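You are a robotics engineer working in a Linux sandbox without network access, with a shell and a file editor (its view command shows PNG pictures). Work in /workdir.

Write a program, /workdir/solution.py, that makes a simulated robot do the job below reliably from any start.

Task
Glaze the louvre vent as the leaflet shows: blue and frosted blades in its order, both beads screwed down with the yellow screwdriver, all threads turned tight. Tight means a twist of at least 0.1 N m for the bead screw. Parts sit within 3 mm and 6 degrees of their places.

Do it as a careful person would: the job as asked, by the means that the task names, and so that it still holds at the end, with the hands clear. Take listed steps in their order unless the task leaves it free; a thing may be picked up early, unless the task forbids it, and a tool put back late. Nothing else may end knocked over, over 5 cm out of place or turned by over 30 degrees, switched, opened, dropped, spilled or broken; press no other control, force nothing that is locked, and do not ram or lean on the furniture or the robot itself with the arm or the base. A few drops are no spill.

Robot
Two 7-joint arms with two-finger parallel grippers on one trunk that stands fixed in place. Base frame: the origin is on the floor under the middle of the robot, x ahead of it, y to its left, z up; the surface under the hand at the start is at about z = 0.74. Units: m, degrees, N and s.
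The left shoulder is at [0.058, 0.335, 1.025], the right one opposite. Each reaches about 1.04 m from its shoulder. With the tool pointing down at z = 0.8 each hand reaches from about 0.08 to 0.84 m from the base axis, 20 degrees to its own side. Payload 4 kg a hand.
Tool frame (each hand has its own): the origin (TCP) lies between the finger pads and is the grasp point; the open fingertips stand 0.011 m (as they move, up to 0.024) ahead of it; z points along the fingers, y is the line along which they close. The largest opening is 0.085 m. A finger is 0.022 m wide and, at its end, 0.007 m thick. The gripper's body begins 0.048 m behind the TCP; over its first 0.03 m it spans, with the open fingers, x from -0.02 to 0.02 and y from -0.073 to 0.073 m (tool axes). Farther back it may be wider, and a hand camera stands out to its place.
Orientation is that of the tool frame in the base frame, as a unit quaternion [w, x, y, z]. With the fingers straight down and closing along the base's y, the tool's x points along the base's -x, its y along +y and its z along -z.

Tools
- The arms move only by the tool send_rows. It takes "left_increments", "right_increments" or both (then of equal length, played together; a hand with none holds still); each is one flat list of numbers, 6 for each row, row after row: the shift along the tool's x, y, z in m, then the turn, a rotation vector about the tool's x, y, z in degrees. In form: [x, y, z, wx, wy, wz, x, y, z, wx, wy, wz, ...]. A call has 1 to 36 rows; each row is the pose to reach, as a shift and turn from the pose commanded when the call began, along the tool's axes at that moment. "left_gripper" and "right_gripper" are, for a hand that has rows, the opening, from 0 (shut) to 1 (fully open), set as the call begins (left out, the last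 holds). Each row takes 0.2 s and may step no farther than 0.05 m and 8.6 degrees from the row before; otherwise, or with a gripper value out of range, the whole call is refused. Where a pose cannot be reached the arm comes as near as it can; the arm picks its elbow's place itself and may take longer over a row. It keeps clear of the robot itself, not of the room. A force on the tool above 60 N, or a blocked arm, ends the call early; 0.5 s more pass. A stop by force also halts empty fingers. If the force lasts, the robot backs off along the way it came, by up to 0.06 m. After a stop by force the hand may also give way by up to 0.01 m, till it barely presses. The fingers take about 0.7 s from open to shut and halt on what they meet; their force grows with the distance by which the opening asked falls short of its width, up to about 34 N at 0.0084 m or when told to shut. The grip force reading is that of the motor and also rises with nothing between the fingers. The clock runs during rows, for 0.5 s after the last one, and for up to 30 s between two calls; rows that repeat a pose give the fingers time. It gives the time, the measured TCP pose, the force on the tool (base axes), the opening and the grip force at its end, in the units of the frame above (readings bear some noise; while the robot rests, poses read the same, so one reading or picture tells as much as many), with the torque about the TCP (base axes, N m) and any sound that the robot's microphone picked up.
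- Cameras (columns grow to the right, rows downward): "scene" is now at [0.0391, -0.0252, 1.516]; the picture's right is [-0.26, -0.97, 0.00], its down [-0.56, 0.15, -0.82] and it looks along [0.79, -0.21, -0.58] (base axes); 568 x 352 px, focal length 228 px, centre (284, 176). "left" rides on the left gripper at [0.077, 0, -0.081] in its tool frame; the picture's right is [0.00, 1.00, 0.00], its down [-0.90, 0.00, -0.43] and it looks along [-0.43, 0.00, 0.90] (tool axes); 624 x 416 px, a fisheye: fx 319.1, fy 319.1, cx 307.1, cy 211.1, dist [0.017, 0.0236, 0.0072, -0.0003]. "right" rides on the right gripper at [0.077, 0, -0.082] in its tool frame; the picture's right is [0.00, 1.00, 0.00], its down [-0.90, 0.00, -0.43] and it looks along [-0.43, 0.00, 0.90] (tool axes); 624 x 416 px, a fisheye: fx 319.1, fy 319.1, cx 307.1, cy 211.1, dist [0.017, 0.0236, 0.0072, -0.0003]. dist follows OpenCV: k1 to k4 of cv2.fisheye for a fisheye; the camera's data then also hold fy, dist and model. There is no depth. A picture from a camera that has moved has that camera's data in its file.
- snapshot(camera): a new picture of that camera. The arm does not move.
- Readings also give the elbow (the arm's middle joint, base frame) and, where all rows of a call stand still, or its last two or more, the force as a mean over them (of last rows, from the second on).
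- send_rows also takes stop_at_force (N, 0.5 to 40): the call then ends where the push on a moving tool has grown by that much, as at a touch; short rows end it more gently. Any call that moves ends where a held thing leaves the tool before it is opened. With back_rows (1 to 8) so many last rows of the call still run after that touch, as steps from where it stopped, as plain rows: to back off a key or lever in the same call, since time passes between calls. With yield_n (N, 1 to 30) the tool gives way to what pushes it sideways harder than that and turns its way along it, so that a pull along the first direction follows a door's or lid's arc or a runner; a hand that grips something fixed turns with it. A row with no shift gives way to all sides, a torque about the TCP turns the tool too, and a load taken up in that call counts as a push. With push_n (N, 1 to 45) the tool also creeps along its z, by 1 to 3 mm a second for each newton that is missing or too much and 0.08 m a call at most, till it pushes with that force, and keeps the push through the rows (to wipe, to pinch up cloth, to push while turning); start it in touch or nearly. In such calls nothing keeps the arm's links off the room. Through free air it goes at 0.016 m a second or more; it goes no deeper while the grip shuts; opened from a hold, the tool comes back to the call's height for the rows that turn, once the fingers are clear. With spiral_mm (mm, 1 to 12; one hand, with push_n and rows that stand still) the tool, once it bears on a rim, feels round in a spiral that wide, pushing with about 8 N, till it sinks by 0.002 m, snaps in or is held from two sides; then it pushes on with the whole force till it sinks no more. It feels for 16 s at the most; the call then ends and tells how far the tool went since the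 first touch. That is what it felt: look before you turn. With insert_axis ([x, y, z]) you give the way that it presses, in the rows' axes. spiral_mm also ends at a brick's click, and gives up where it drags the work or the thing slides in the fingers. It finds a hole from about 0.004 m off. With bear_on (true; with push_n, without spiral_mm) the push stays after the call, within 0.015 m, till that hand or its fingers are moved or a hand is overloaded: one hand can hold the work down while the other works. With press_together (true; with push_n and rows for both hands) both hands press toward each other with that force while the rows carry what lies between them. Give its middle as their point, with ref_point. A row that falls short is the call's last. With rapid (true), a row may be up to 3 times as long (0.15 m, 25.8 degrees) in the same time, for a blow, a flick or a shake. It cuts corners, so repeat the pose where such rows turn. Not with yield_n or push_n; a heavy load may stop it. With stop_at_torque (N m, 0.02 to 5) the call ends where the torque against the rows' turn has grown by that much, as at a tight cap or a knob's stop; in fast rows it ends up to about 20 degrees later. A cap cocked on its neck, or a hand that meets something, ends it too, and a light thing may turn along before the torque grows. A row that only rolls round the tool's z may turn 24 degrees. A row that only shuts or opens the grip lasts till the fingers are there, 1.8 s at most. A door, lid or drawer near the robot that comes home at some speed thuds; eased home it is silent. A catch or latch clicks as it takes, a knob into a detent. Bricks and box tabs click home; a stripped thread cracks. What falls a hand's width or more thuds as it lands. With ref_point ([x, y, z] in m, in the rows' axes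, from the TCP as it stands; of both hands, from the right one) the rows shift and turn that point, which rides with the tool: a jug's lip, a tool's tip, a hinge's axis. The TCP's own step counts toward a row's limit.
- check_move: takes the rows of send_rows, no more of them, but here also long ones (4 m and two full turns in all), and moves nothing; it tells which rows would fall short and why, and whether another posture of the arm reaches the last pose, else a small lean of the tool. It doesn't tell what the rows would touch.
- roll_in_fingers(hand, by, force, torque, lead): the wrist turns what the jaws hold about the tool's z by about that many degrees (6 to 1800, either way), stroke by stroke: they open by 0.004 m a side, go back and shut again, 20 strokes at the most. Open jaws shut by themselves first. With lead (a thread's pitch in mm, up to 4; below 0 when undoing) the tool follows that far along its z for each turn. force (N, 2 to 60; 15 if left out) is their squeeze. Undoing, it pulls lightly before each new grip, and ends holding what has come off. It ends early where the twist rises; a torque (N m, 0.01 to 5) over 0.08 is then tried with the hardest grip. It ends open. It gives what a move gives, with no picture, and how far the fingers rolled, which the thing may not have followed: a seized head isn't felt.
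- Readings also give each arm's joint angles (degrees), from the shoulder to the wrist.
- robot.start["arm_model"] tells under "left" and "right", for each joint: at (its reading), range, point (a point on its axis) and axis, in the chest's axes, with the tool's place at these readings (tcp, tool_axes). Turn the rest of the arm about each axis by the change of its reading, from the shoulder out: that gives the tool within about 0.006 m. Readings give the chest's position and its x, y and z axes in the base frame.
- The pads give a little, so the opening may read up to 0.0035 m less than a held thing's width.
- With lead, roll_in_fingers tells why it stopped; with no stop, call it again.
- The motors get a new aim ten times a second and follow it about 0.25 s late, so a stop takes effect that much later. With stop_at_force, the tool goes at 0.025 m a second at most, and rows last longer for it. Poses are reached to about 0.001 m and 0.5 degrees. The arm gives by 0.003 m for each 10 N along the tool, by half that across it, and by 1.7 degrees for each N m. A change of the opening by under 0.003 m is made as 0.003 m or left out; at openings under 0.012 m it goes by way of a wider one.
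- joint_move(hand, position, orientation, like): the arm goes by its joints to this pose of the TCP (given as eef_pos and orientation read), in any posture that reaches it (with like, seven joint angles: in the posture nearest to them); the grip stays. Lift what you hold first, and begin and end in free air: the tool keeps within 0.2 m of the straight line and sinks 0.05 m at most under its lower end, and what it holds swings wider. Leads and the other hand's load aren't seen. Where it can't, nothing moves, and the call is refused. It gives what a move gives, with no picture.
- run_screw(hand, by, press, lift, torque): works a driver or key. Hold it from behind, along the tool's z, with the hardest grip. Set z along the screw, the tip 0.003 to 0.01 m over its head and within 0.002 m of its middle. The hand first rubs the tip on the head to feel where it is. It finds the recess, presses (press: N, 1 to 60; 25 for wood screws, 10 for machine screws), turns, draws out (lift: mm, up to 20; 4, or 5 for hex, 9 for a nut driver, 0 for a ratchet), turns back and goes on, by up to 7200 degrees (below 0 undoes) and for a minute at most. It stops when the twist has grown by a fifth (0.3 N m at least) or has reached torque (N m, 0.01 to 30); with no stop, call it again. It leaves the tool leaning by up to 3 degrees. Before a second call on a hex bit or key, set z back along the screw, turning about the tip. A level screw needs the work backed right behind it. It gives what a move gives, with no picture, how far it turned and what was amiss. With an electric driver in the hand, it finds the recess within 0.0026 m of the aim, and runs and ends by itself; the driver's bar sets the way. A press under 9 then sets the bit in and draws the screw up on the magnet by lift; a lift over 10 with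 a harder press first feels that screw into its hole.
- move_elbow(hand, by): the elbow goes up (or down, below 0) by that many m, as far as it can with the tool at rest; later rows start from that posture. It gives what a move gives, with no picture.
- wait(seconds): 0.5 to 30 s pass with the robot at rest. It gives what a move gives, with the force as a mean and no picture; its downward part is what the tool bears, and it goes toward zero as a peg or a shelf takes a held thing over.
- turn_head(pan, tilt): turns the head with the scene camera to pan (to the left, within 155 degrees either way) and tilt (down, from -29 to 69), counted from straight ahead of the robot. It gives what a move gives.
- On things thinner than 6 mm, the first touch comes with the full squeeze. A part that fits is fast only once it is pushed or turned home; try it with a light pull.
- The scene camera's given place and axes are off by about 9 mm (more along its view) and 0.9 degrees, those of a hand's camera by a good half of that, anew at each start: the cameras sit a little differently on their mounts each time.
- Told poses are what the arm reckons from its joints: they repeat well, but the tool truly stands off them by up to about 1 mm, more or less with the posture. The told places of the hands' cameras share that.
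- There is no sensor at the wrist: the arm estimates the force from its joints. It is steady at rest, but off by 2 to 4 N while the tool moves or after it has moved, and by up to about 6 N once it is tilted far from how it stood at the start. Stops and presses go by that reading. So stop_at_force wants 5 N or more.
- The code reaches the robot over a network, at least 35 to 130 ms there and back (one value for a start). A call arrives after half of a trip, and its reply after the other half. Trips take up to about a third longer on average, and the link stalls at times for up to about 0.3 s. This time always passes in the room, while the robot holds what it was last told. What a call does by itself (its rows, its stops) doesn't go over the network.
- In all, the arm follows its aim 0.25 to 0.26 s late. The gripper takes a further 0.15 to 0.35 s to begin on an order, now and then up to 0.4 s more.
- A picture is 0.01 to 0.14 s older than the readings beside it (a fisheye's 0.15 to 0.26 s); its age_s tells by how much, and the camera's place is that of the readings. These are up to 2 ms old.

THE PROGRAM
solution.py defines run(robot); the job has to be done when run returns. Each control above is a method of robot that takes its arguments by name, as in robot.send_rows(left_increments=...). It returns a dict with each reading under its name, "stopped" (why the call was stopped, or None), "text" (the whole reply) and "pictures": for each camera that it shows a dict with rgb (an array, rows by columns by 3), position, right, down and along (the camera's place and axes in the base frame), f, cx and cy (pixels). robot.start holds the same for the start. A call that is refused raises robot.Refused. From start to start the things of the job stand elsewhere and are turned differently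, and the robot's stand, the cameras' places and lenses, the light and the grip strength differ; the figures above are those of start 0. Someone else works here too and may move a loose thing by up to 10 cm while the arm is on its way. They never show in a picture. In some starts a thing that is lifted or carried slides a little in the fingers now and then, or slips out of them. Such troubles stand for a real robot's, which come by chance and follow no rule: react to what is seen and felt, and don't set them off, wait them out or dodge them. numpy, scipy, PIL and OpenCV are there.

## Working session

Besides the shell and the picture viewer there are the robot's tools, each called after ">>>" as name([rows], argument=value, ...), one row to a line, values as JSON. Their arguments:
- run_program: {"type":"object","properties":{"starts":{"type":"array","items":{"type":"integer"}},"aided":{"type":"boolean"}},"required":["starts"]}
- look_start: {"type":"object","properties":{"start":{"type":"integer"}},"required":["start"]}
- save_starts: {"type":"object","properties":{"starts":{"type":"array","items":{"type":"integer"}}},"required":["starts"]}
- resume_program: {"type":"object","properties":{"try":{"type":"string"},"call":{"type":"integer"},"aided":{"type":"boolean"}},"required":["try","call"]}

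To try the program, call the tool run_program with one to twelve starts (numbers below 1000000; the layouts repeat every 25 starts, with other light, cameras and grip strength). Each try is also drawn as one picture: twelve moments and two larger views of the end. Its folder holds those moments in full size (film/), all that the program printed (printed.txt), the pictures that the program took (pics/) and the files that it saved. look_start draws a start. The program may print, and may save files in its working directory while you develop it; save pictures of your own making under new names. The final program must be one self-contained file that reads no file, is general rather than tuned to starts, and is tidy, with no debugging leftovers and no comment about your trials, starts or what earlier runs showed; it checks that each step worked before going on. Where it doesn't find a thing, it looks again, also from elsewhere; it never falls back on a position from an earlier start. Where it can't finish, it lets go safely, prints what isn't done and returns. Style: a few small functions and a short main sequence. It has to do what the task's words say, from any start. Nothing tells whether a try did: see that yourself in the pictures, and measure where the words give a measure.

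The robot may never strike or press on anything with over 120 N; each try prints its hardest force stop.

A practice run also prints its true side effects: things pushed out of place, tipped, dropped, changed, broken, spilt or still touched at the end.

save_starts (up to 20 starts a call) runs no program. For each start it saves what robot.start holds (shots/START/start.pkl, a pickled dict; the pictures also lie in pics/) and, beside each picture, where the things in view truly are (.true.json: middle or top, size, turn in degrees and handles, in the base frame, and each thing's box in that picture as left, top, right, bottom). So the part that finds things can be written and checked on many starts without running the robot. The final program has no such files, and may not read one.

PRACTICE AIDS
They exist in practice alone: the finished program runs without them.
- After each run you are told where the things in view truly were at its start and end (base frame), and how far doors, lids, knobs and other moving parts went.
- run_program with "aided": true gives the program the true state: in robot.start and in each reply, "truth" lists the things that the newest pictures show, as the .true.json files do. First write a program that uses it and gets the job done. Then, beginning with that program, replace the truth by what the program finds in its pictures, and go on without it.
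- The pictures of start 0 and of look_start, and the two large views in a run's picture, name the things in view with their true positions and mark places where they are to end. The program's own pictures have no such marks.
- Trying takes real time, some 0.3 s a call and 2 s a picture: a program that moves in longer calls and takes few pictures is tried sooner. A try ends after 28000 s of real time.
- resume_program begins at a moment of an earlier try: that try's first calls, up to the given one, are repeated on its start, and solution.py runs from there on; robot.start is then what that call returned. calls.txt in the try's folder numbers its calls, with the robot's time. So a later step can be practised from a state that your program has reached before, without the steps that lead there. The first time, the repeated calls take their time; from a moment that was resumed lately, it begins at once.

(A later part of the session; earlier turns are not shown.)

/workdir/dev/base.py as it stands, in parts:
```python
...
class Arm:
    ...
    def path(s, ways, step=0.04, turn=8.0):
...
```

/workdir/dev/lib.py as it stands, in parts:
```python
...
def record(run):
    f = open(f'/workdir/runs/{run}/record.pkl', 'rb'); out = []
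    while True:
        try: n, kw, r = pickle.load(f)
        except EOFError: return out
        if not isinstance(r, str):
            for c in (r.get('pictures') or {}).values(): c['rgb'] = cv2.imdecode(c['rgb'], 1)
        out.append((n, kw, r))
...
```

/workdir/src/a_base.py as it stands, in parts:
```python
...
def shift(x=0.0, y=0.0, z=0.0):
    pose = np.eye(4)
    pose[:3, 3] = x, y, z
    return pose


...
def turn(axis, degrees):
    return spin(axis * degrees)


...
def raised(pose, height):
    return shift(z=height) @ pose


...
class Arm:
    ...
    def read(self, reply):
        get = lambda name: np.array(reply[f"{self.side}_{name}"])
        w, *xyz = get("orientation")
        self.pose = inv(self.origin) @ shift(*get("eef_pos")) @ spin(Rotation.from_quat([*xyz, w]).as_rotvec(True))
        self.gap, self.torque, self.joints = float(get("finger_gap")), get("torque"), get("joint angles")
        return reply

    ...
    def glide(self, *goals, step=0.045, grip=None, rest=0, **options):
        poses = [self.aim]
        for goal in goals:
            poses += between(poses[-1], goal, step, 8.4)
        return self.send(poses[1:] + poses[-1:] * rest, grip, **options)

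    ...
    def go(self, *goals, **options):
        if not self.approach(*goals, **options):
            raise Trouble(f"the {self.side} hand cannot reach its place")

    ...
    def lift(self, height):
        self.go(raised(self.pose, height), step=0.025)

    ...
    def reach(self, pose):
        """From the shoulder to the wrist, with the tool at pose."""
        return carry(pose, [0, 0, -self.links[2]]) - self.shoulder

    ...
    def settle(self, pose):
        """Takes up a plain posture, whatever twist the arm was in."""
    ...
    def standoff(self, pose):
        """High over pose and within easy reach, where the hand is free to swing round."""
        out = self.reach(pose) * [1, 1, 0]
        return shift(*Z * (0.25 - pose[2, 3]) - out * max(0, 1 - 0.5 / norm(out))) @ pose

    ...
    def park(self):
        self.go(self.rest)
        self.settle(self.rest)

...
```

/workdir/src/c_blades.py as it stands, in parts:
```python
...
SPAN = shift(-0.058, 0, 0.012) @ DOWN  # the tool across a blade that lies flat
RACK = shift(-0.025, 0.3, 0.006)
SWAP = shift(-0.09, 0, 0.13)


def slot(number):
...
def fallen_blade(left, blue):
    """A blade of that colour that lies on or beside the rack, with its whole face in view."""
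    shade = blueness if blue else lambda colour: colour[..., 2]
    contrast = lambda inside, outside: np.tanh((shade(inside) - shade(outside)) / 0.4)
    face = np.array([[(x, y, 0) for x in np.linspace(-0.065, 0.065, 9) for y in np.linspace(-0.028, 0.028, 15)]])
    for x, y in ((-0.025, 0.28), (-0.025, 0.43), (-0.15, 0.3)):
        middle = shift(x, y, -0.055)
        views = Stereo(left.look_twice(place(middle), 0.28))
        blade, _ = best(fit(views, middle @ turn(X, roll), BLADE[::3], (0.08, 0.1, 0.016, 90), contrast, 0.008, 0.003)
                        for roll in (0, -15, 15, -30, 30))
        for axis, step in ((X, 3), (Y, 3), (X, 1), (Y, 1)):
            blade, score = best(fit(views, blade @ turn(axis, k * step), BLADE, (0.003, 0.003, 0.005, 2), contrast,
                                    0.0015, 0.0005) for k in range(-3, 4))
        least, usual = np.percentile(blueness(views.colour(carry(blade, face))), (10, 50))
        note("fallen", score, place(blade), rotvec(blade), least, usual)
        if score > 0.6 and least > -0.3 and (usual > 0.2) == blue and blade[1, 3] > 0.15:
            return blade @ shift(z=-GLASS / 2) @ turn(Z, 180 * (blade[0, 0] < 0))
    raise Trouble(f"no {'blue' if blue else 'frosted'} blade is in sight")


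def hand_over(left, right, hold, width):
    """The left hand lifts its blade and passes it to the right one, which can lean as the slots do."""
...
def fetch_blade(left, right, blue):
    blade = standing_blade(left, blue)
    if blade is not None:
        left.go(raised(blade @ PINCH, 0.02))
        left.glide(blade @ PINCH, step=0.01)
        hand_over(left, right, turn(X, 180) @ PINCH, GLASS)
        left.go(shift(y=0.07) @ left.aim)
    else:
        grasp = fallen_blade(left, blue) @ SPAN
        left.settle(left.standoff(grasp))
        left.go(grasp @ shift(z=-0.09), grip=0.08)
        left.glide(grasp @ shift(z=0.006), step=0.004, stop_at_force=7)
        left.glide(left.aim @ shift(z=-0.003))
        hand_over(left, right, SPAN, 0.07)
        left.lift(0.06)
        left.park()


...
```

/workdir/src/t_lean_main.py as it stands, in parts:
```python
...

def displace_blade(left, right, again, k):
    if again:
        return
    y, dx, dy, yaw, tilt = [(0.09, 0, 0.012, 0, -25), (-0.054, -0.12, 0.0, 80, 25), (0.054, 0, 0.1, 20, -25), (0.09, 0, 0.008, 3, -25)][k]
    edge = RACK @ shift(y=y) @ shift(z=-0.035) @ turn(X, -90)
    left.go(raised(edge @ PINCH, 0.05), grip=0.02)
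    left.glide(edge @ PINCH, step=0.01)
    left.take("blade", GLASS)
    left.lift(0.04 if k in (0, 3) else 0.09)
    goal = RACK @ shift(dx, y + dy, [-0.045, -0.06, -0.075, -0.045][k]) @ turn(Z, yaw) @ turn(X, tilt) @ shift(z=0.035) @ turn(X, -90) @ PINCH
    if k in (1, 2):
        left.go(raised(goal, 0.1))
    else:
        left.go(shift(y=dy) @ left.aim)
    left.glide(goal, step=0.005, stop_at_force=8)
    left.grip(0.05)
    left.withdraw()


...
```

```bash
cd /workdir && cat src/f_driver.py src/g_main.py src/dev_wrap.py final.py b.sh
```

```text
# ---------------------------------------------------------------- screwdriver
# Its axes: in the thick of the handle, x toward the tip.

DRIVER_LENGTH, HANDLE_WIDTH = 0.169, 0.0315
YELLOW_PARTS = [carry(turn(Y, 90), np.vstack(rings)) for rings in (
    (cylinder(0.016, -0.018, -0.026), cylinder(0.009, -0.034, -0.034)), (cylinder(0.012, 0.044, 0.067),))]
SHAFT = [sample for side in (-1, 1)
         for sample in line((0.075, side * 0.003, -0.005), (0.16, side * 0.003, -0.011), side * Y, 0.002)]
POINT = np.vstack([cylinder(0.0006, 0, 0), cylinder(0.0025, 0.0036, 0.012)])
DRIVER_GRIP = shift(z=0.011) @ turn(Z, 180) @ DOWN
HOLD = place(inv(DRIVER_GRIP))  # where the jaws meet the handle's axis, from the TCP
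STROKE = 46.5  # to either side: a quarter turn and the play of the cross
STAGES = np.linspace(STROKE, -STROKE, 4)
RECESS, PRESS, TIGHT = 0.0025, 0.0045, 0.25


def yellow(image, grain):
    shade = yellowness(image)
    return np.nan_to_num(np.clip((shade - np.nanmedian(shade) - 0.1) / 0.4, 0, 1))


def darkness(image, grain):
    return -image.max(axis=-1)


def by_shaft(view, driver):
    """The handle's ends look much alike; the shaft tells which way it points."""
    shaft = lambda way: fit(view, way, SHAFT, (0, 0.005, 0, 4), coarse=0.001, fine=0.001)[1]
    reverse = driver @ shift(0.033) @ turn(Z, 180)
    note("driver", shaft(driver), shaft(reverse), place(driver), bearing(driver[:, 0]), driver[2, 0])
    return reverse if shaft(reverse) > shaft(driver) + 0.08 else driver


def sight_driver(right, x, y):
    """Looks round that spot for the yellow ends of a handle that lies level."""
    middle = shift(x, y, ground(x, y) + 0.015)
    view = right.look_from(middle @ gaze(0.3, lean=10), grip=OPEN)
    driver, score = locate([view], middle, YELLOW_PARTS, [turn(Z, yaw) for yaw in range(0, 360, 4)], 0.14,
                           yellow, grain=0.001, rim=0.004)
    note("sight", score)
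    return by_shaft(view, driver), score


def leaning_driver(right, near):
    """Finds a handle at any height and slope near that place, from two sides."""
    views, heading, slope = right.look_twice(near, 0.27), 0, 0
    for heights, yaws, pitches, reach, grain in (
            (np.arange(-0.06, 0.05, 0.015) - near[2], range(0, 360, 12), (-20, 0, 20, 40), 0.1, 0.002),
            (np.arange(-0.012, 0.013, 0.004), range(-9, 10, 3), range(-15, 16, 5), 0.014, 0.001)):
        ways = [turn(Z, heading + yaw) @ turn(Y, slope + pitch) for yaw in yaws for pitch in pitches]
        driver, score = best(locate(views, shift(*near + height * Z), YELLOW_PARTS, ways, reach, yellow,
                                    grain=grain, rim=0.004) for height in heights)
        near, heading, slope = place(driver), bearing(driver[:, 0]), -np.degrees(np.arcsin(driver[2, 0]))
        note("leaning", score, near, heading, slope)
    return by_shaft(Stereo(views), driver), score


def find_driver(right):
    for spot in ((-0.03, -0.36), (-0.13, -0.25), (-0.1, -0.55), (0.1, -0.45), (0.1, -0.2), (0, 0), (-0.15, 0),
                 (-0.1, -0.75)):
        driver, score = sight_driver(right, *spot)
        if score > 0.2 and norm(driver[:2, 3] - spot) > 0.06:
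            driver, score = sight_driver(right, *driver[:2, 3])
        if 0.2 < score < 0.58:
            driver, score = leaning_driver(right, place(driver))
        if score > 0.36:
            return driver
    raise Trouble("the screwdriver is nowhere in sight")


def grasp_driver(right, driver, grip, slack=0.005):
    """Has a close look at the handle and shuts the jaws on it. Returns where it lies."""
    right.settle(right.standoff(driver @ grip))
    view = right.look_from(raised(driver @ grip, 0.09), grip=0.06)
    driver, score = locate([view], driver, YELLOW_PARTS, [turn(Z, yaw) for yaw in range(-6, 7)], 0.025,
                           yellow, grain=0.0005, rim=0.003)
    note("driver near", score, place(driver), bearing(driver[:, 0]), right.joints)
    if score < 0.25:
        raise Trouble("the screwdriver is no longer where it was")
    right.go(raised(driver @ grip, 0.05), grip=0.05)
    right.glide(driver @ grip, step=0.005, stop_at_force=8)
    right.take("screwdriver", HANDLE_WIDTH, slack)
    return driver


def driver_into_open(right, driver):
    """Takes a screwdriver that leans, or lies hemmed in or far out, in whichever way the hand can,
    and lays it where the beads were."""
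    grips = [shift(x) @ turn(Z, yaw) @ turn(X, roll) @ slanted(lean) @ shift(z=-0.011) for x in (0, 0.055)
             for lean in (0, 15, 30) for roll in (0, -15, 15, -30, 30) for yaw in (180, 0)]
    grip = max(grips, key=lambda grip: min(room(right, raised(driver @ grip, 0.012), FIXTURES[:2], 0.05), 0.008))
    note("open grip", place(grip), rotvec(grip @ DOWN), room(right, raised(driver @ grip, 0.012), FIXTURES[:2], 0.05))
    heading = turn(Z, bearing(grasp_driver(right, driver, grip, 0.012)[:, 0]))
    right.source = shift(-0.04, -0.33, BOARD_TOP + 0.015) @ heading @ shift(-0.05) @ grip
    right.lift(0.08)
    right.put_down()
    right.withdraw()


class Driver:
    """The screwdriver in the right hand."""

    def __init__(self, right):
        self.right, self.home, self.tip = right, None, None
        self.proud = {}  # how high each screw's head stood before it was turned

    def pick(self):
        """Takes the handle from above. The place where it is first taken is its home."""
        right, driver = self.right, find_driver(self.right)
        if abs(driver[2, 0]) > 0.1 or room(right, driver @ DRIVER_GRIP, [FRAME_BOX], 0.05) < 0:
            driver_into_open(right, driver)
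            driver = find_driver(right)
        driver = grasp_driver(right, driver, DRIVER_GRIP)
        self.home = driver if self.home is None else self.home
        self.track(np.array([-DRIVER_LENGTH, 0, 0.023]))
        right.lift(0.08 if driver[1, 3] < -0.33 else 0.11)

    def track(self, tip):
        """Notes where the tip now is in the hand, and so how the hand must stand to lay the driver back."""
        self.tip, lean = tip, spin(np.degrees(np.cross(-X, (tip - HOLD) / norm(tip - HOLD))))
        self.right.source = self.home @ shift(DRIVER_LENGTH) @ turn(Z, 180) @ DOWN @ inv(shift(*tip) @ lean)


class Bit:
    """The driver's tip over one screw. The handle creeps in the jaws, so a Kalman filter keeps track of the
    tip in the hand, of the screw's head, and of the extra offset that the arm has at the end of a stroke."""

    def __init__(self, left, driver, side):
        self.left, self.right, self.driver, self.side = left, driver.right, driver, side
        self.state = np.r_[driver.tip, place(screw_seat(side)), 0, 0, 0]
        self.doubt = np.diag(np.square([4, 8, 8, 2, 1.5, 2, 1, 1, 1]) * 1e-6)
        self.heading = bearing(self.state[3:6] - self.right.shoulder)
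        self.angle, self.idle, self.lost = STROKE, np.zeros(len(STAGES) - 1), True

    def head(self, angle):
        return self.state[3:6] - self.state[6:] * (STROKE - angle) / (2 * STROKE)

    def pose(self, angle, height, press=0.0):
        """The tool's pose with the driver upright and its tip at that height over the head. Under a press
        the arm gives upward and forward, which is allowed for."""
        shaft = carry(slanted(90), self.state[:3] - HOLD)
        tool = turn(Z, self.heading + angle) @ spin(np.degrees(np.cross(shaft / norm(shaft), -Z))) @ slanted(90)
        give = carry(turn(Z, self.heading), carry(turn(Z, angle), X) * 0.32 + X * 0.2) + Z
        return shift(*self.head(angle) + height * Z - press * give) @ tool @ shift(*-self.state[:3])

    def swing(self, end, height, press=0.0, first=(), rest=0):
        angles = np.linspace(self.angle, end, int(abs(end - self.angle) / 8) + 2)[1:]
        stopped = self.right.glide(*first, *(self.pose(angle, height, press) for angle in angles), rest=rest)
        self.angle = end
        if stopped:
            raise Trouble(stopped)

    def observe(self, view, plane):
        """Takes in how the tip stands to the head in a picture. Returns the height of the head."""
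        self.right.expect("screwdriver", HANDLE_WIDTH, 0.006)
        if self.state[0] > 0.032 - DRIVER_LENGTH:
            raise Trouble("the handle has crept too far through the jaws")
        head, tool, eye = find_head(view, plane), self.right.pose, place(inv(plane) @ view.pose)
        if head is None:
            raise Trouble("the screw is not in its hole")
        ways = np.array([plane[:3, 0], Z - plane[:3, 2] * eye[1] / eye[2]])
        rows = np.hstack([ways @ tool[:3, :3], -ways, ways * (STROKE - self.angle) / (2 * STROKE)])
        guess = plane @ shift(*head[:2] + rows @ self.state + ways @ place(tool))
        tip, score = locate([view], guess, [POINT], [UPRIGHT], 0.013, darkness, grain=0.0002)
        note("see", int(self.angle), score, np.round(head[:2] * 1000, 1), np.round(place(inv(guess) @ tip)[:2] * 1000, 1), np.round(self.state * 1000, 1), np.round((carry(tool, self.state[:3]) - self.head(self.angle)) * 1000, 1))
        if score < 0.25:
            raise Trouble("the screwdriver's tip cannot be made out")
        miss = place(inv(guess) @ tip)[:2]
        if norm(miss) > 0.003 and not self.lost:  # the handle has slid in the jaws
            self.doubt[:3, :3] += np.diag(np.square([2, 4, 4]) * 1e-6)
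            self.lost = True
        gain = self.doubt @ rows.T @ inv(rows @ self.doubt @ rows.T + np.diag([0.0004, 0.001]) ** 2)
        self.state += gain @ miss
        self.doubt -= gain @ rows @ self.doubt
        self.driver.track(self.state[:3].copy())
        return head[1]

    def line_up(self, height):
        """Looks at the tip from two sides, at the start of a stroke."""
        self.right.go(self.pose(STROKE, height))
        for yaw in (35 * self.side, 0):
            self.observe(*watch(self.left, self.side, yaw))
        self.lost = False

    def twist(self):
        """The mean of what the arm feels and of what its lag tells, in N m."""
        lag = rotvec(self.right.pose @ inv(self.right.aim))[2]
        note("  twist", (self.right.torque[2] + lag / 1.7) / 2, self.right.torque[2], lag, np.round((carry(self.right.pose, self.state[:3]) - self.head(self.angle)) * 1000, 1), self.right.gap)
        return (self.right.torque[2] + lag / 1.7) / 2

    def tare(self):
        """A stroke through the air shows what the arm reads without a load."""
        self.right.aim = self.right.pose
        for stage, end in enumerate(STAGES[1:]):
            self.swing(end, 0.005)
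            self.idle[stage] = self.twist()

    def stroke(self):
        """Sets the tip into the head, turns and draws it out. Returns whether the tip strayed,
        and the twist that the screw stood against, if it did."""
        self.right.aim, resistance = self.right.pose, 0.0
        setting = [self.pose(STROKE, *depth) for depth in ((0.002,), (0,), (-RECESS,), (-RECESS, PRESS))]
        for stage, end in enumerate(STAGES[1:]):
            self.swing(end, -RECESS, PRESS, first=[] if stage else setting)
            twist = self.twist() - self.idle[stage]
            off = carry(self.right.pose, self.state[:3]) - self.head(end)
            astray = norm(off[:2]) > 0.003 or off[2] < -0.006
            if twist > TIGHT:
                self.swing(end - 7.5, -RECESS, PRESS)
                further = self.twist() - self.idle[stage]
                if further > TIGHT:
                    resistance = (twist + further) / 2
                    self.swing(self.angle + 4, -RECESS, rest=2)
            elif not astray:
                self.idle[stage] += 0.3 * twist
            if astray or resistance:
                break
        self.swing(self.angle, 0.004, first=[self.pose(self.angle, -RECESS)], rest=1)
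        self.doubt += np.diag(np.square([0.5, 1, 1, 0.15, 0.15, 0.25, 0.1, 0.1, 0.1]) * 1e-6)
        note("stroke", "tight" if resistance else "astray" if astray else None, self.idle)
        return astray, resistance


def tighten_screw(left, right, again, side, driver):
    """Turns one screw till the left camera sees its head down and the arm feels it resist, once hard or twice."""
    if not right.holding:
        driver.pick()
        right.point_ahead(shift(-0.02, -0.33, 0.23) @ turn(Z, 10) @ slanted(90))
        note("upright", right.joints)
    bit, astray, resistance, felt = Bit(left, driver, side), False, 0.0, 0.0
    right.go(bit.pose(0, 0.05))
    right.lift_elbow()
    bit.line_up(0.016)
    bit.line_up(0.005)
    bit.tare()
    for _ in range(40):
        height = bit.observe(*side_view(left, side))
        if height < max(0.0052, driver.proud.setdefault(side, height) - 0.0017):
            felt += resistance
        if felt > 1.8 * TIGHT:
            break
        if right.joints[2] > 0:  # the elbow has wandered toward the other arm
            bit.swing(0, 0.004)
            right.lift_elbow()
            note("elbow", right.joints)
        bit.swing(STROKE, 0.004, rest=1)
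        bit.observe(*side_view(left, side))
        if astray or bit.lost:
            bit.line_up(0.004)
        astray, resistance = bit.stroke()
    else:
        raise Trouble("the screw does not come tight")
    note("tight", right.joints, left.joints)
    print(f"The {SIDES[side]} screw is down and stands against about {resistance:.2f} N m.")
    left.park()
    right.go(bit.pose(0, 0.05))


def return_driver(left, right, again, driver):
    for _ in range(3):
        right.withdraw()
        off = inv(driver.home) @ find_driver(right)
        note("driver back", place(off), bearing(off[:, 0]))
        if norm(place(off)) < 0.025 and abs(bearing(off[:, 0])) < 15:
            return right.park()
        driver.pick()
    raise Trouble("the screwdriver does not stay in its place")


# ---------------------------------------------------------------- the job

def survey(left, right, again, order):
    """Finds the frame, checks both hand cameras against it and reads the leaflet's order."""
    left.settle(inv(left.origin) @ shift(0.56, 0.2, 1.04) @ slanted(30))
    right.settle(inv(right.origin) @ shift(0.56, -0.22, 1.06) @ slanted(35))
    right.rebase(find_frame(right))
    left.rebase(inv(left.origin) @ right.origin)
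    left.park()
    calibrate(right)
    order[:] = read_leaflet(right)
    right.park()
    calibrate(left)
    left.park()


def persist(left, right, name, step, *details):
    """Does one step; after any trouble it clears the hands away and starts the step afresh."""
    for attempt in range(8):
        try:
            if attempt and step is not survey:
                left.withdraw()
                right.withdraw()
            step(left, right, attempt > 0, *details)
            return True
        except (Trouble, right.robot.Refused) as trouble:
            print(f"{name}: {trouble}")
            note("TROUBLE", name, trouble)
    return False


def let_go(arm):
    """Puts down what the hand still holds and takes the hand away. A blade is laid on the table."""
    if arm.source is None:
        arm.source = shift(-0.03, -0.5, TABLE_TOP + 0.025) @ turn(X, -50) @ PINCH
    try:
        arm.withdraw()
    except (Trouble, arm.robot.Refused) as trouble:
        print(f"letting go: {trouble}")


def run(robot):
    left, right = Arm(robot, "left"), Arm(robot, "right")
    order, driver, sides = [], Driver(right), SIDES.items()
    steps = [("reading the leaflet", survey, order),
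             *((f"blade {number + 1}", fit_blade, number, order) for number in range(6)),
             *((f"{name} bead", fit_bead, side) for side, name in sides),
             *((f"{name} screw", fit_screw, side) for side, name in sides),
             *((f"tightening the {name} screw", tighten_screw, side, driver) for side, name in sides),
             ("putting the screwdriver back", return_driver, driver)]
    while steps and persist(left, right, *steps[0]):
        steps.pop(0)
    if steps:
        let_go(left)
        let_go(right)
        print("Not done:", ", ".join(name for name, *_ in steps))




# ---- development wrapper
import pickle, os, glob, time as _time
np.set_printoptions(precision=4, suppress=True, linewidth=220)
_LOG = open('notes.txt', 'w')
_STATE = {'t': 0}
def note(*a):
    print(f"[{_STATE['t']:.0f}|{_STATE.get('n', 0)}]", *[round(float(x), 4) if isinstance(x, (float, np.floating)) else x for x in a], file=_LOG, flush=True)
class Recorder:
    """Records replies; with REPLAY = (folder, calls) it first replays that many of an earlier try."""
    def __init__(s, robot):
        s._r, s.Refused, s.n, s.old, s.out = robot, robot.Refused, 0, [], open('record.pkl', 'wb')
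        if REPLAY:
            f = open(f'/workdir/runs/{REPLAY[0]}/record.pkl', 'rb')
            s.old = [pickle.load(f) for _ in range(REPLAY[1] + 1)]
        s.start = s._keep('start', {}, s._unpack(s.old[0][2]) if s.old else robot.start)
    def _unpack(s, r):
        if isinstance(r, str): return r
        return {**r, 'pictures': {k: {**c, 'rgb': cv2.imdecode(c['rgb'], 1)} for k, c in (r.get('pictures') or {}).items()}}
    def _keep(s, name, kw, r):
        small = r if isinstance(r, str) else {**r, 'pictures': {k: {**c, 'rgb': cv2.imencode('.png', c['rgb'])[1]} for k, c in (r.get('pictures') or {}).items()}}
        pickle.dump((name, kw, small), s.out); s.out.flush()
        if isinstance(r, str):
            note('REFUSED', name, r[:200]); raise s.Refused(r)
        _STATE['t'] = r.get('time', _STATE['t']); _STATE['n'] = s.n
        odd = [(k, str(r[k])[:160]) for k in r if not any(w in k for w in ('_', 'joint', 'chest', 'head pan', 'time', 'text', 'pictures', 'taken', 'truth', 'stopped', 'stops so'))]
        if odd: note('EXTRA', odd)
        if r.get('stopped'): note('STOP', r['stopped'][:110])
        return r
    def __getattr__(s, name):
        def call(**kw):
            s.n += 1
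            if s.n < len(s.old):
                assert s.old[s.n][0] == name, (s.n, s.old[s.n][0], name)
                return s._keep(name, s.old[s.n][1], s._unpack(s.old[s.n][2]))
            try: r = getattr(s._r, name)(**kw)
            except s.Refused as e: r = str(e)
            return s._keep(name, kw, r)
        return call
_run = run
def run(robot):
    t = _time.time(); note('wall', _time.strftime('%H:%M:%S'))
    try: _run(Recorder(robot))
    except Exception as e:
        import traceback; note(traceback.format_exc()); print('EXC', repr(e)[:100])
    finally: note('end', 'wall', _time.strftime('%H:%M:%S'), 'cpu', _time.process_time())
"""Builds the self-contained solution.py from src, without the development notes."""
import ast, re
text = "".join(open(f"/workdir/src/{n}.py").read() for n in "a_base b_see c_blades d_beads e_screws f_driver g_main".split())
text = "".join(l for l in text.splitlines(True) if not l.lstrip().startswith("note(")).rstrip() + "\n"
assert "note(" not in text
tree = ast.parse(text)
assert max(map(len, text.splitlines())) <= 120, [l for l in text.splitlines() if len(l) > 120]
for f in ast.walk(tree):
    if isinstance(f, ast.FunctionDef):
        st = {n.id for n in ast.walk(f) if isinstance(n, ast.Name) and isinstance(n.ctx, ast.Store)}
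        ld = {n.id for n in ast.walk(f) if isinstance(n, ast.Name) and isinstance(n.ctx, ast.Load)}
        if st - ld - {"_"}: print("unused in", f.name, st - ld - {"_"})
names = [n.name for n in ast.walk(tree) if isinstance(n, (ast.FunctionDef, ast.ClassDef))]
names += [n.id for s in tree.body if isinstance(s, ast.Assign) for t in s.targets for n in ast.walk(t) if isinstance(n, ast.Name)]
print("used once:", [n for n in names if len(re.findall(rf"\b{n}\b", text)) < 2])
open("/workdir/solution.py", "w").write(text)
print(len(text.splitlines()), "lines")
#!/bin/bash
./build.sh "${1:-None}" a_base.py b_see.py c_blades.py d_beads.py e_screws.py f_driver.py ${2:-g_main.py}
```

```bash
cd /workdir && cat dev/lib.py dev/elb.py dev/wall.py dev/last.py; python - <<'E'
import sys; sys.path.insert(0,'dev')
import pickle, numpy as np
np.set_printoptions(precision=3, suppress=True, linewidth=200)
f=open('runs/042_start147/record.pkl','rb')
R=[]
while True:
    try: R.append(pickle.load(f))
    except EOFError: break
for i in range(56,66):
    n,kw,r=R[i]
    if isinstance(r,str): print(i,n,r); continue
    print(i,n,len(kw.get('left_increments',[]))//6, r.get('left_eef_pos'), r.get('left_elbow'), r.get('left_joint angles'), r.get('left_contact_force'), r.get('stopped'), [r[k] for k in r if 'hardest' in k])
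E
```

```text
import sys, pickle, json, time; sys.path.insert(0,'/workdir/dev')
from geo import truth, board, start, save
import glob, os
for f in sorted(glob.glob('/workdir/src/[a-g]_*.py')): exec(compile(open(f).read(), f, 'exec'))
np.set_printoptions(precision=4, suppress=True, linewidth=220)
def note(*a): print(*[round(float(x), 4) if isinstance(x, (float, np.floating)) else x for x in a])
def show(im): return np.clip(np.exp(np.nan_to_num(im)) - 10, 0, 255).astype(np.uint8)
def record(run):
    f = open(f'/workdir/runs/{run}/record.pkl', 'rb'); out = []
    while True:
        try: n, kw, r = pickle.load(f)
        except EOFError: return out
        if not isinstance(r, str):
            for c in (r.get('pictures') or {}).values(): c['rgb'] = cv2.imdecode(c['rgb'], 1)
        out.append((n, kw, r))
class Done(BaseException): pass
class Replay:
    Refused = RuntimeError
    def __init__(s, run): s.rec = record(run); s.n = 0; s.start = s.rec[0][2]
    def __getattr__(s, name):
        def call(**kw):
            s.n += 1
            if s.n >= len(s.rec) or s.rec[s.n][0] != name: raise Done((s.n, name))
            if isinstance(s.rec[s.n][2], str): raise RuntimeError(s.rec[s.n][2])
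            return s.rec[s.n][2]
        return call
def tile(ims, n, name='/workdir/pics/b.png'):
    h = max(i.shape[0] for i in ims); w = max(i.shape[1] for i in ims)
    ims = [np.pad(i, ((0, h - i.shape[0]), (0, w - i.shape[1]), (0, 0))) for i in ims]
    while len(ims) % n: ims.append(ims[0] * 0)
    save(name, np.vstack([np.hstack(ims[i:i + n]) for i in range(0, len(ims), n)]))
import pickle,glob,sys,re,numpy as np
for d in sorted(sum([glob.glob(f'/workdir/runs/{p}*') for p in sys.argv[1:]],[])):
    f=open(d+'/record.pkl','rb'); rec=[]
    try:
        while True: rec.append(pickle.load(f))
    except EOFError: pass
    ends=[int(m.group(1)) for m in re.finditer(r'\|(\d+)\] stroke',open(d+'/notes.txt').read())]
    s=' '.join(f"{rec[i][2]['right_joint angles'][2]:.0f}{'*' if rec[i][2]['right_joint angles'][5]>0 else ''}" for i in ends)
    print(d[-8:], s)
import pickle,glob,sys,re,numpy as np
np.set_printoptions(precision=2,suppress=True,linewidth=200)
for d in sorted(sum([glob.glob(f'/workdir/runs/{p}*') for p in sys.argv[1:]],[])):
    f=open(d+'/record.pkl','rb'); rec=[]
    try:
        while True: rec.append(pickle.load(f))
    except EOFError: pass
    m=re.search(r'calibrate right.*\] \[\s*(\S+)\s+(\S+)',open(d+'/notes.txt').read()); by=float(m.group(2))
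    ys=[(round(r['left_elbow'][1]-by,3),i) for i,(n,kw,r) in enumerate(rec) if not isinstance(r,str) and n!='snapshot' and i>0]
    y,i=max(ys)
    print(d[-8:], round(by,2), 'start',round(rec[0][2]['left_elbow'][1]-by,2), (y,i), len(rec), rec[i][0], rec[i][2]['left_joint angles'], rec[i][2]['left_eef_pos'])
exec(open('/workdir/dev/lib.py').read())
ims=[]
for a in sys.argv[2:]:
    run,idx=a.split(':'); rec=record(run); pics=[(i,p) for i,x in enumerate(rec) if not isinstance(x[2],str) and x[0]=='snapshot' for p in x[2]['pictures'].values()]
    for k in idx.split(','):
        k=int(k); i,p=pics[k] if k<0 else [q for q in pics if q[0]<=k][-1]
        im=p['rgb'].copy(); cv2.putText(im,f'{run} {i}',(3,14),0,0.5,(255,0,0)); ims.append(im)
tile(ims,int(sys.argv[1]))
56 send_rows 9 [0.6219, 0.5315, 0.9252] [0.312, 0.413, 1.3523] [-16.9, 38.6, 28.6, 87.0, -56.0, 60.9, 64.2] [-0.1, -0.8, 0.3] None []
57 snapshot 0 None None None None None []
58 send_rows 8 [0.6241, 0.4257, 0.9253] [0.2688, 0.2043, 1.368] [33.0, 34.7, 51.9, 105.1, -32.6, 25.5, 37.2] [-3.1, 1.0, -1.0] None []
59 snapshot 0 None None None None None []
60 joint_move 0 [0.5059, 0.4098, 1.0689] [0.281, 0.343, 1.3821] [-1.5, 31.2, 46.4, 75.9, -43.9, 103.2, 46.2] [-1.1, 0.4, 0.0] None []
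61 send_rows 7 [0.6093, 0.4954, 0.896] [0.404, 0.4268, 1.2459] [-14.7, 57.7, 40.2, 57.3, -54.2, 98.4, 51.2] [-1.5, 0.9, 0.9] stopped in row 7 (left hand): the arm was blocked; the commanded pose is now the measured one []
62 send_rows 9 [0.6102, 0.4949, 0.9097] [0.4008, 0.427, 1.252] [-14.8, 56.8, 40.1, 56.3, -53.8, 99.6, 49.8] [-0.5, 0.7, 0.6] stopped in row 3 (left hand): the arm was blocked; the commanded pose is now the measured one []
63 joint_move 0 [0.6415, 0.3485, 0.9793] [0.274, 0.2282, 1.373] [27.2, 33.6, 48.8, 86.0, -34.6, 56.3, 28.4] [-1.5, -0.1, -0.5] None []
64 send_rows 0 [0.6417, 0.3486, 0.9789] [0.274, 0.229, 1.3731] [27.2, 33.6, 48.8, 86.0, -34.7, 56.3, 28.5] [-1.5, 0.1, -0.5] None []
65 joint_move 0 [0.6416, 0.3487, 0.979] [0.274, 0.229, 1.3731] [27.2, 33.6, 48.7, 86.0, -34.7, 56.3, 28.5] [-1.5, 0.0, -0.5] None []
```

View /workdir/runs/042_start147/film.png

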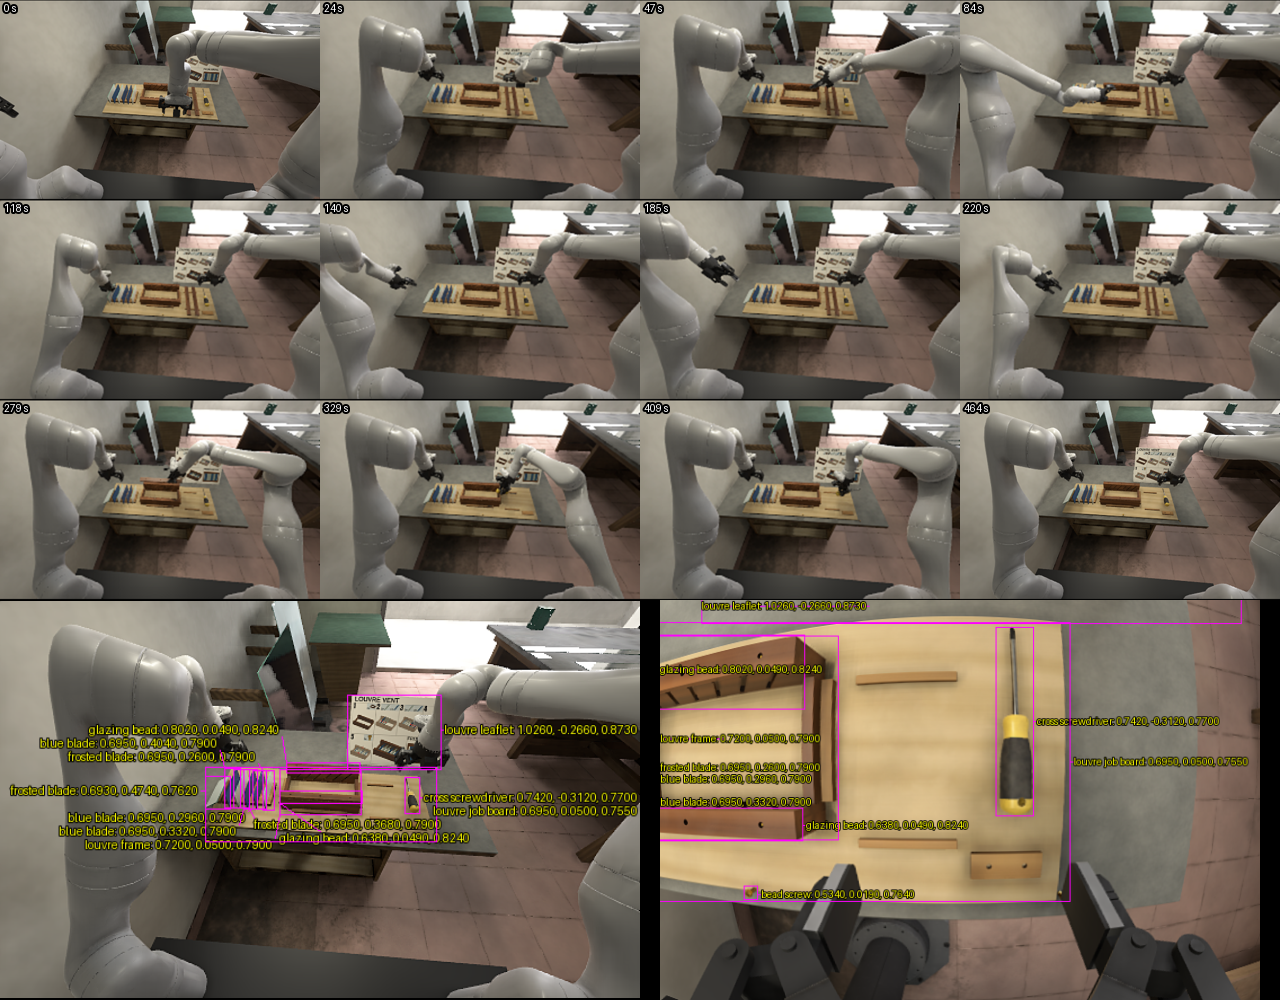

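```bash
cd /workdir && cat src/t_far_main.py; for s in 146 141 134 147; do echo $s; grep -m1 EXTRA runs/042_start$s/notes.txt; grep -v EXTRA runs/042_start$s/notes.txt | grep -E "fallen|TROUBLE|MISS|blade|seated" | cut -c1-200 | head -12; done; diff <(head -41 src/t_lean.py) <(head -41 src/g_main.py)
```

```text
def displace_driver(left, right, again, driver, k):
    if again:
        return
    driver.pick()
    x, y, yaw, lean = [(0.035, -0.29, -164, 0), (0.05, -0.5, 60, 25), (0.12, -0.3, 90, 35), (-0.05, -0.62, 30, 20)][k]
    pose = shift(x, y, ground(x, y) + 0.016)
    if k == 0:
        goal = pose @ turn(Y, -12) @ turn(Z, yaw) @ DRIVER_GRIP
        goal = raised(goal, 0.03)
    else:
        goal = pose @ turn(Z, yaw) @ turn(X, -lean) @ DRIVER_GRIP
    note("displace", right.spare(goal), right.spare(pose @ turn(Z, yaw) @ DRIVER_GRIP))
    right.settle(right.standoff(goal))
    right.source = goal
    right.put_down()
    right.withdraw()


def repick(left, right, again, driver):
    if not right.holding:
        driver.pick()
    note("repicked")
    right.point_ahead(shift(-0.02, -0.33, 0.23) @ turn(Z, 10) @ slanted(90))


def displace_screw(left, right, again, k):
    if again:
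        return
    right.park()
    grip = fetch_screw(right, FAR)
    x, y = [(0.045, -0.465), (0.1, -0.36), (0.07, -0.52), (-0.03, -0.62)][k]
    goal = shift(x, y, ground(x, y) + 0.03) @ turn(Z, -10) @ slanted(45) @ shift(*-FINGER_CORNER)
    right.go(raised(goal, 0.1), goal)
    right.grip(0.04)
    right.withdraw()


def run(robot):
    left, right = Arm(robot, "left"), Arm(robot, "right")
    order, driver, sides = [], Driver(right), SIDES.items()
    k = int(abs(robot.start["left_eef_pos"][0] * 1e4 + robot.start["right_eef_pos"][1] * 1e4)) % 4
    steps = [("reading the leaflet", survey, order),
             *((f"{name} bead", fit_bead, side) for side, name in sides),
             ("displace driver", displace_driver, driver, k), ("repick", repick, driver),
             ("putting the screwdriver back", return_driver, driver),
             ("displace screw", displace_screw, k), ("near screw", fit_screw, NEAR)]
    note("K", k)
    while steps and persist(left, right, *steps[0]):
        steps.pop(0)
    if steps:
        let_go(left)
        let_go(right)
        print("Not done:", ", ".join(name for name, *_ in steps))
146
[31|9] EXTRA [('right hand out of reach, approached as far as the arm can', 'row 1')]
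[136|55] fallen 0.55 [-0.035   0.2819 -0.072 ] [-2.     -0.006   0.0002] -0.6923 0.2644
[145|59] fallen 0.8564 [-0.0379  0.4922 -0.0763] [ 0.9898  0.1747 20.0203] 0.7684 0.8138
[179|71] MISS left [ 0.0012 -0.0004 -0.0199] [-0.0007 -0.3438  0.0003] [ 34.8  65.6  34.1   2.2 -33.4 112.4 -33.1]
[180|72] MISS left [ 0.0014  0.0009 -0.0163] [ 0.1137 -0.4586  0.0003] [ 34.5  65.5  34.    1.5 -33.5 112.9 -33.3]
[181|73] MISS left [ 0.0019  0.0011 -0.0141] [ 0.2283 -0.4588  0.0002] [ 34.4  65.5  34.    1.1 -33.6 113.2 -33.4]
[181|73] TROUBLE refetch the left hand cannot reach its place
[198|81] blade 1.0092 0.196 [-0.0002  0.0014 -0.0026] -0.2382 [ 0.      0.0011 -0.0011] -0.1225 [3.7201 4.259  4.5871]
[208|87] seated 0.9799 [0. 0. 0.]
141
[30|9] EXTRA [('right hand out of reach, approached as far as the arm can', 'row 1')]
[135|55] fallen 0.4165 [-0.0474  0.2824 -0.071 ] [-1.      0.0038 -0.4404] -0.8449 -0.1514
[145|59] fallen 0.4014 [-0.0259  0.367  -0.0246] [-11.   0.   0.] -0.8172 -0.3121
[154|63] fallen 0.5498 [-0.1091  0.2321 -0.0743] [-8.8548 25.0093 71.7215] 0.578 0.7439
[154|63] TROUBLE refetch no blue blade is in sight
[171|71] fallen 0.3657 [-0.0605  0.2833 -0.0584] [-16.9909   0.9298  -0.45  ] -0.8367 -0.1201
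[181|75] fallen 0.4007 [-0.0234  0.3669 -0.0244] [-12.   0.   0.] -0.8209 -0.3123
[191|79] fallen 0.4921 [-0.1089  0.2362 -0.0644] [ 2.1929 -0.9855 80.2398] 0.4864 0.7429
[191|79] TROUBLE refetch no blue blade is in sight
[208|87] fallen 0.4306 [-0.0474  0.2819 -0.071 ] [ 0.0008  1.     -0.0937] -0.8345 -0.1395
[218|91] fallen 0.3956 [-0.0255  0.3672 -0.0253] [-11.   0.   0.] -0.8194 -0.3094
[228|95] fallen 0.4936 [-0.1092  0.2368 -0.0633] [ 2.1967 -0.9757 80.1289] 0.4859 0.7412
[228|95] TROUBLE refetch no blue blade is in sight
134
[30|9] EXTRA [('right hand out of reach, approached as far as the arm can', 'row 1')]
[133|55] fallen 0.4315 [-0.0278  0.3237 -0.0666] [28.  0.  0.] -0.6602 -0.1659
[143|59] fallen 0.7445 [-0.0286  0.4263 -0.0549] [-33.   0.   0.] -0.0605 -0.057
[154|61] TROUBLE refetch stopped in row 6 (left hand): the arm was blocked; the commanded pose is now the measured one
[166|69] fallen 0.436 [-0.0285  0.3237 -0.0655] [28.  0.  0.] -0.6591 -0.1676
[176|73] fallen 0.7313 [-0.0286  0.4268 -0.0552] [-33.   0.   0.] -0.0603 -0.057
[187|75] TROUBLE refetch stopped in row 6 (left hand): the arm was blocked; the commanded pose is now the measured one
[199|83] fallen 0.4568 [-0.0254  0.3224 -0.0644] [29.  0.  0.] -0.6506 -0.1653
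[209|87] fallen 0.7208 [-0.0291  0.4252 -0.0566] [-28.9932  -1.1439  -0.3862] -0.0598 -0.0567
[221|89] TROUBLE refetch stopped in row 7 (left hand): the arm was blocked; the commanded pose is now the measured one
147
[30|9] EXTRA [('right hand out of reach, approached as far as the arm can', 'row 1')]
[132|55] fallen 0.4796 [-0.0431  0.1842 -0.0524] [ 5.9994 -1.0333  0.6003] -0.6574 -0.4043
[142|59] fallen 0.7548 [-0.0265  0.4247 -0.0563] [-29.9932  -1.1481  -0.3765] -0.0859 -0.0815
[154|61] TROUBLE refetch stopped in row 7 (left hand): the arm was blocked; the commanded pose is now the measured one
[165|69] fallen 0.507 [-0.0412  0.1842 -0.0524] [ 5.9965 -1.0151  0.254 ] -0.6613 -0.3892
[175|73] fallen 0.7556 [-0.0265  0.4249 -0.057 ] [-29.9932  -1.1481  -0.3765] -0.0852 -0.0806
[187|75] TROUBLE refetch stopped in row 7 (left hand): the arm was blocked; the commanded pose is now the measured one
[198|83] fallen 0.51 [-0.0416  0.1843 -0.0534] [ 5.9968 -1.0172  0.294 ] -0.6609 -0.3922
[208|87] fallen 0.7586 [-0.0265  0.4249 -0.057 ] [-30.9932  -1.1522  -0.3667] -0.0847 -0.0806
[220|89] TROUBLE refetch stopped in row 7 (left hand): the arm was blocked; the commanded pose is now the measured one
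19c19
<     for attempt in range(3):
---
>     for attempt in range(8):
```

```bash
cd /workdir && python - <<'E'
p='src/c_blades.py'; s=open(p).read()
s=s.replace('''SWAP = shift(-0.09, 0, 0.13)
''','''SWAP = shift(-0.09, 0, 0.13)
WRIST_LIMIT = 0.55  # the y up to which the left wrist stays clear of the wall
''')
s=s.replace("((-0.025, 0.28), (-0.025, 0.43), (-0.15, 0.3))","((-0.025, 0.28), (-0.025, 0.41), (-0.15, 0.3))")
s=s.replace('''        grasp = fallen_blade(left, blue) @ SPAN
        left.settle(left.standoff(grasp))
        left.go(grasp @ shift(z=-0.09), grip=0.08)
        left.glide(grasp @ shift(z=0.006), step=0.004, stop_at_force=7)
        left.glide(left.aim @ shift(z=-0.003))
        hand_over(left, right, SPAN, 0.07)
        left.lift(0.06)
        left.park()
''','''        blade = fallen_blade(left, blue)
        grasps = [blade @ turn(X, roll) @ SPAN for roll in range(0, 45, 3)]
        grasp = min(grasps, key=lambda grasp: max((left.shoulder + left.reach(grasp))[1], WRIST_LIMIT))
        left.settle(left.standoff(grasp))
        left.go(raised(grasp, 0.09), grip=0.08)
        left.go(raised(grasp, 0.03))
        left.glide(raised(grasp, -0.006), step=0.004, stop_at_force=7)
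        left.glide(raised(left.aim, 0.003))
        hand_over(left, right, SPAN, 0.07)
        left.go(shift(-0.06, 0, 0.02) @ left.aim)
        left.park()
''')
open(p,'w').write(s)
E
python - <<'E'
import numpy as np
for th in (0,10,15,20,23,25,30): print(th, 0.425+0.322*np.sin(np.radians(th)))
E
```

```text
0 0.425
10 0.48091471320875157
15 0.5083397325230117
20 0.5351304861508653
23 0.5508154233735462
25 0.5610830802805052
30 0.586
```

```bash
cd /workdir && python - <<'E'
p='src/c_blades.py'; s=open(p).read()
s=s.replace('''        left.go(raised(grasp, 0.09), grip=0.08)
        left.go(raised(grasp, 0.03))
        left.glide(raised(grasp, -0.006), step=0.004, stop_at_force=7)
        left.glide(raised(left.aim, 0.003))
''','''        left.go(raised(grasp, 0.09), grasp @ shift(z=-0.03), grip=0.08)
        left.glide(grasp @ shift(z=0.006), step=0.004, stop_at_force=7)
        left.glide(left.aim @ shift(z=-0.002))
''')
open(p,'w').write(s)
head=''.join(open('src/t_lean.py').readlines()[:41])
lean=open('src/t_lean_main.py').read(); far=open('src/t_far_main.py').read()
def fn(src,name):
    i=src.index('def '+name); j=src.find('\ndef ',i+1); return src[i:j+1] if j>0 else src[i:]
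main=fn(far,'displace_driver')+'\n'+fn(lean,'repick')+'\n'+fn(lean,'displace_blade')+'\n'+fn(lean,'refetch')+'\n'+fn(lean,'run')
open('src/t_slant.py','w').write(head+main)
E
./b.sh None t_slant.py && python -c "import ast;ast.parse(open('/workdir/solution.py').read())"
```

```text
(no output)
```

>>> run_program(starts=[147,134,146])

```text
start 147: the program ran to its end; ended at 436 s after 204 calls; force stops 0; side effects: louvre screw0 on the floor; louvre blade4 broken; picture: runs/043_start147/film.png
truly, at the start (base frame, m): blue blade middle [0.695, 0.296, 0.79], turned -90.0 degrees; frosted blade middle [0.695, 0.26, 0.79], turned -90.0 degrees; frosted blade middle [0.695, 0.368, 0.79], turned -90.0 degrees; blue blade middle [0.695, 0.332, 0.79], turned -90.0 degrees; frosted blade middle [0.695, 0.44, 0.79], turned -90.0 degrees; blue blade middle [0.695, 0.404, 0.79], turned -90.0 degrees; glazing bead middle [0.695, -0.165, 0.768], turned 0.0 degrees; glazing bead middle [0.695, -0.225, 0.768], turned 0.0 degrees; bead screw middle [0.534, 0.019, 0.764], turned -156.0 degrees; bead screw middle [0.529, -0.382, 0.744], turned 168.0 degrees; louvre frame middle [0.72, 0.05, 0.79], turned -90.0 degrees; louvre job board middle [0.695, 0.05, 0.755], turned -90.0 degrees
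truly, at the end (base frame, m): blue blade middle [0.695, 0.296, 0.79], turned -90.0 degrees; frosted blade middle [0.695, 0.26, 0.79], turned -90.0 degrees; frosted blade middle [0.695, 0.368, 0.79], turned -90.0 degrees; blue blade middle [0.695, 0.332, 0.79], turned -90.0 degrees; frosted blade middle [-15.614, -8.576, -59.993], turned 159.0 degrees; blue blade middle [0.695, 0.404, 0.79], turned -90.0 degrees; glazing bead middle [0.802, 0.049, 0.824], turned 90.0 degrees; glazing bead middle [0.638, 0.049, 0.824], turned 90.0 degrees; cross screwdriver middle [0.748, -0.315, 0.77], turned 0.0 degrees; louvre frame middle [0.72, 0.05, 0.79], turned -90.0 degrees; louvre job board middle [0.695, 0.05, 0.755], turned -90.0 degrees; louvre leaflet middle [1.026, -0.266, 0.873], turned -90.0 degrees
refetch: the right hand does not hold the blade
refetch: stopped (left hand): the held thing left the tool; the commanded pose is now the measured one
refetch: no frosted blade is in sight
FAILED refetch

start 134: the program ran to its end; ended at 425 s after 201 calls; force stops 0; side effects: louvre blade4 broken; picture: runs/043_start134/film.png
truly, at the start (base frame, m): blue blade middle [0.745, 0.196, 0.79], turned -90.0 degrees; frosted blade middle [0.745, 0.16, 0.79], turned -90.0 degrees; frosted blade middle [0.745, 0.268, 0.79], turned -90.0 degrees; blue blade middle [0.745, 0.232, 0.79], turned -90.0 degrees; frosted blade middle [0.745, 0.34, 0.79], turned -90.0 degrees; blue blade middle [0.745, 0.304, 0.79], turned -90.0 degrees; glazing bead middle [0.745, -0.265, 0.768], turned 0.0 degrees; glazing bead middle [0.745, -0.325, 0.768], turned 0.0 degrees; bead screw middle [0.57, -0.235, 0.749], turned -28.0 degrees; bead screw middle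 [0.599, -0.407, 0.764], turned -178.0 degrees; louvre frame middle [0.77, -0.05, 0.79], turned -90.0 degrees; louvre job board middle [0.745, -0.05, 0.755], turned -90.0 degrees
truly, at the end (base frame, m): blue blade middle [0.745, 0.196, 0.79], turned -90.0 degrees; frosted blade middle [0.745, 0.16, 0.79], turned -90.0 degrees; frosted blade middle [0.745, 0.268, 0.79], turned -90.0 degrees; blue blade middle [0.745, 0.232, 0.79], turned -90.0 degrees; frosted blade middle [-15.57, -8.652, -59.971], turned 37.0 degrees; blue blade middle [0.745, 0.304, 0.79], turned -90.0 degrees; glazing bead middle [0.852, -0.05, 0.824], turned 90.0 degrees; glazing bead middle [0.688, -0.05, 0.824], turned 90.0 degrees; bead screw middle [0.57, -0.235, 0.749], turned -28.0 degrees; bead screw middle [0.599, -0.407, 0.764], turned -178.0 degrees; cross screwdriver middle [0.789, -0.407, 0.77], turned 0.0 degrees; louvre frame middle [0.77, -0.05, 0.79], turned -90.0 degrees; louvre job board middle [0.745, -0.05, 0.755], turned -90.0 degrees; louvre leaflet middle [1.077, -0.3, 0.873], turned -88.0 degrees
refetch: the right hand does not hold the blade
refetch: stopped (left hand): the arm was blocked; the commanded pose is now the measured one
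refetch: no frosted blade is in sight
FAILED refetch

start 146: the program ran to its end; ended at 448 s after 206 calls; force stops 0; side effects: none; picture: runs/043_start146/film.png
truly, at the start (base frame, m): blue blade middle [0.745, 0.196, 0.79], turned -90.0 degrees; frosted blade middle [0.745, 0.16, 0.79], turned -90.0 degrees; frosted blade middle [0.745, 0.268, 0.79], turned -90.0 degrees; blue blade middle [0.745, 0.232, 0.79], turned -90.0 degrees; frosted blade middle [0.745, 0.34, 0.79], turned -90.0 degrees; blue blade middle [0.745, 0.304, 0.79], turned -90.0 degrees; glazing bead middle [0.745, -0.265, 0.768], turned 0.0 degrees; glazing bead middle [0.745, -0.325, 0.768], turned 0.0 degrees; bead screw middle [0.601, -0.193, 0.764], turned -82.0 degrees; bead screw middle [0.567, -0.301, 0.744], turned -91.0 degrees
truly, at the end (base frame, m): blue blade middle [0.745, 0.196, 0.79], turned -90.0 degrees; frosted blade middle [0.745, 0.16, 0.79], turned -90.0 degrees; frosted blade middle [0.745, 0.268, 0.79], turned -90.0 degrees; blue blade middle [0.745, 0.232, 0.79], turned -90.0 degrees; frosted blade middle [0.745, 0.34, 0.79], turned -90.0 degrees; blue blade middle [0.77, 0.05, 0.789], turned 90.0 degrees; glazing bead middle [0.852, -0.051, 0.824], turned 90.0 degrees; glazing bead middle [0.688, -0.05, 0.824], turned 90.0 degrees; bead screw middle [0.601, -0.193, 0.764], turned -82.0 degrees; bead screw middle [0.567, -0.301, 0.744], turned -91.0 degrees; cross screwdriver middle [0.791, -0.41, 0.77], turned -1.0 degrees; louvre frame middle [0.77, -0.05, 0.79], turned -90.0 degrees; louvre job board middle [0.745, -0.05, 0.755], turned -90.0 degrees; louvre leaflet middle [1.07, -0.351, 0.873], turned -86.0 degrees
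refetch: the left hand does not hold the blade
```

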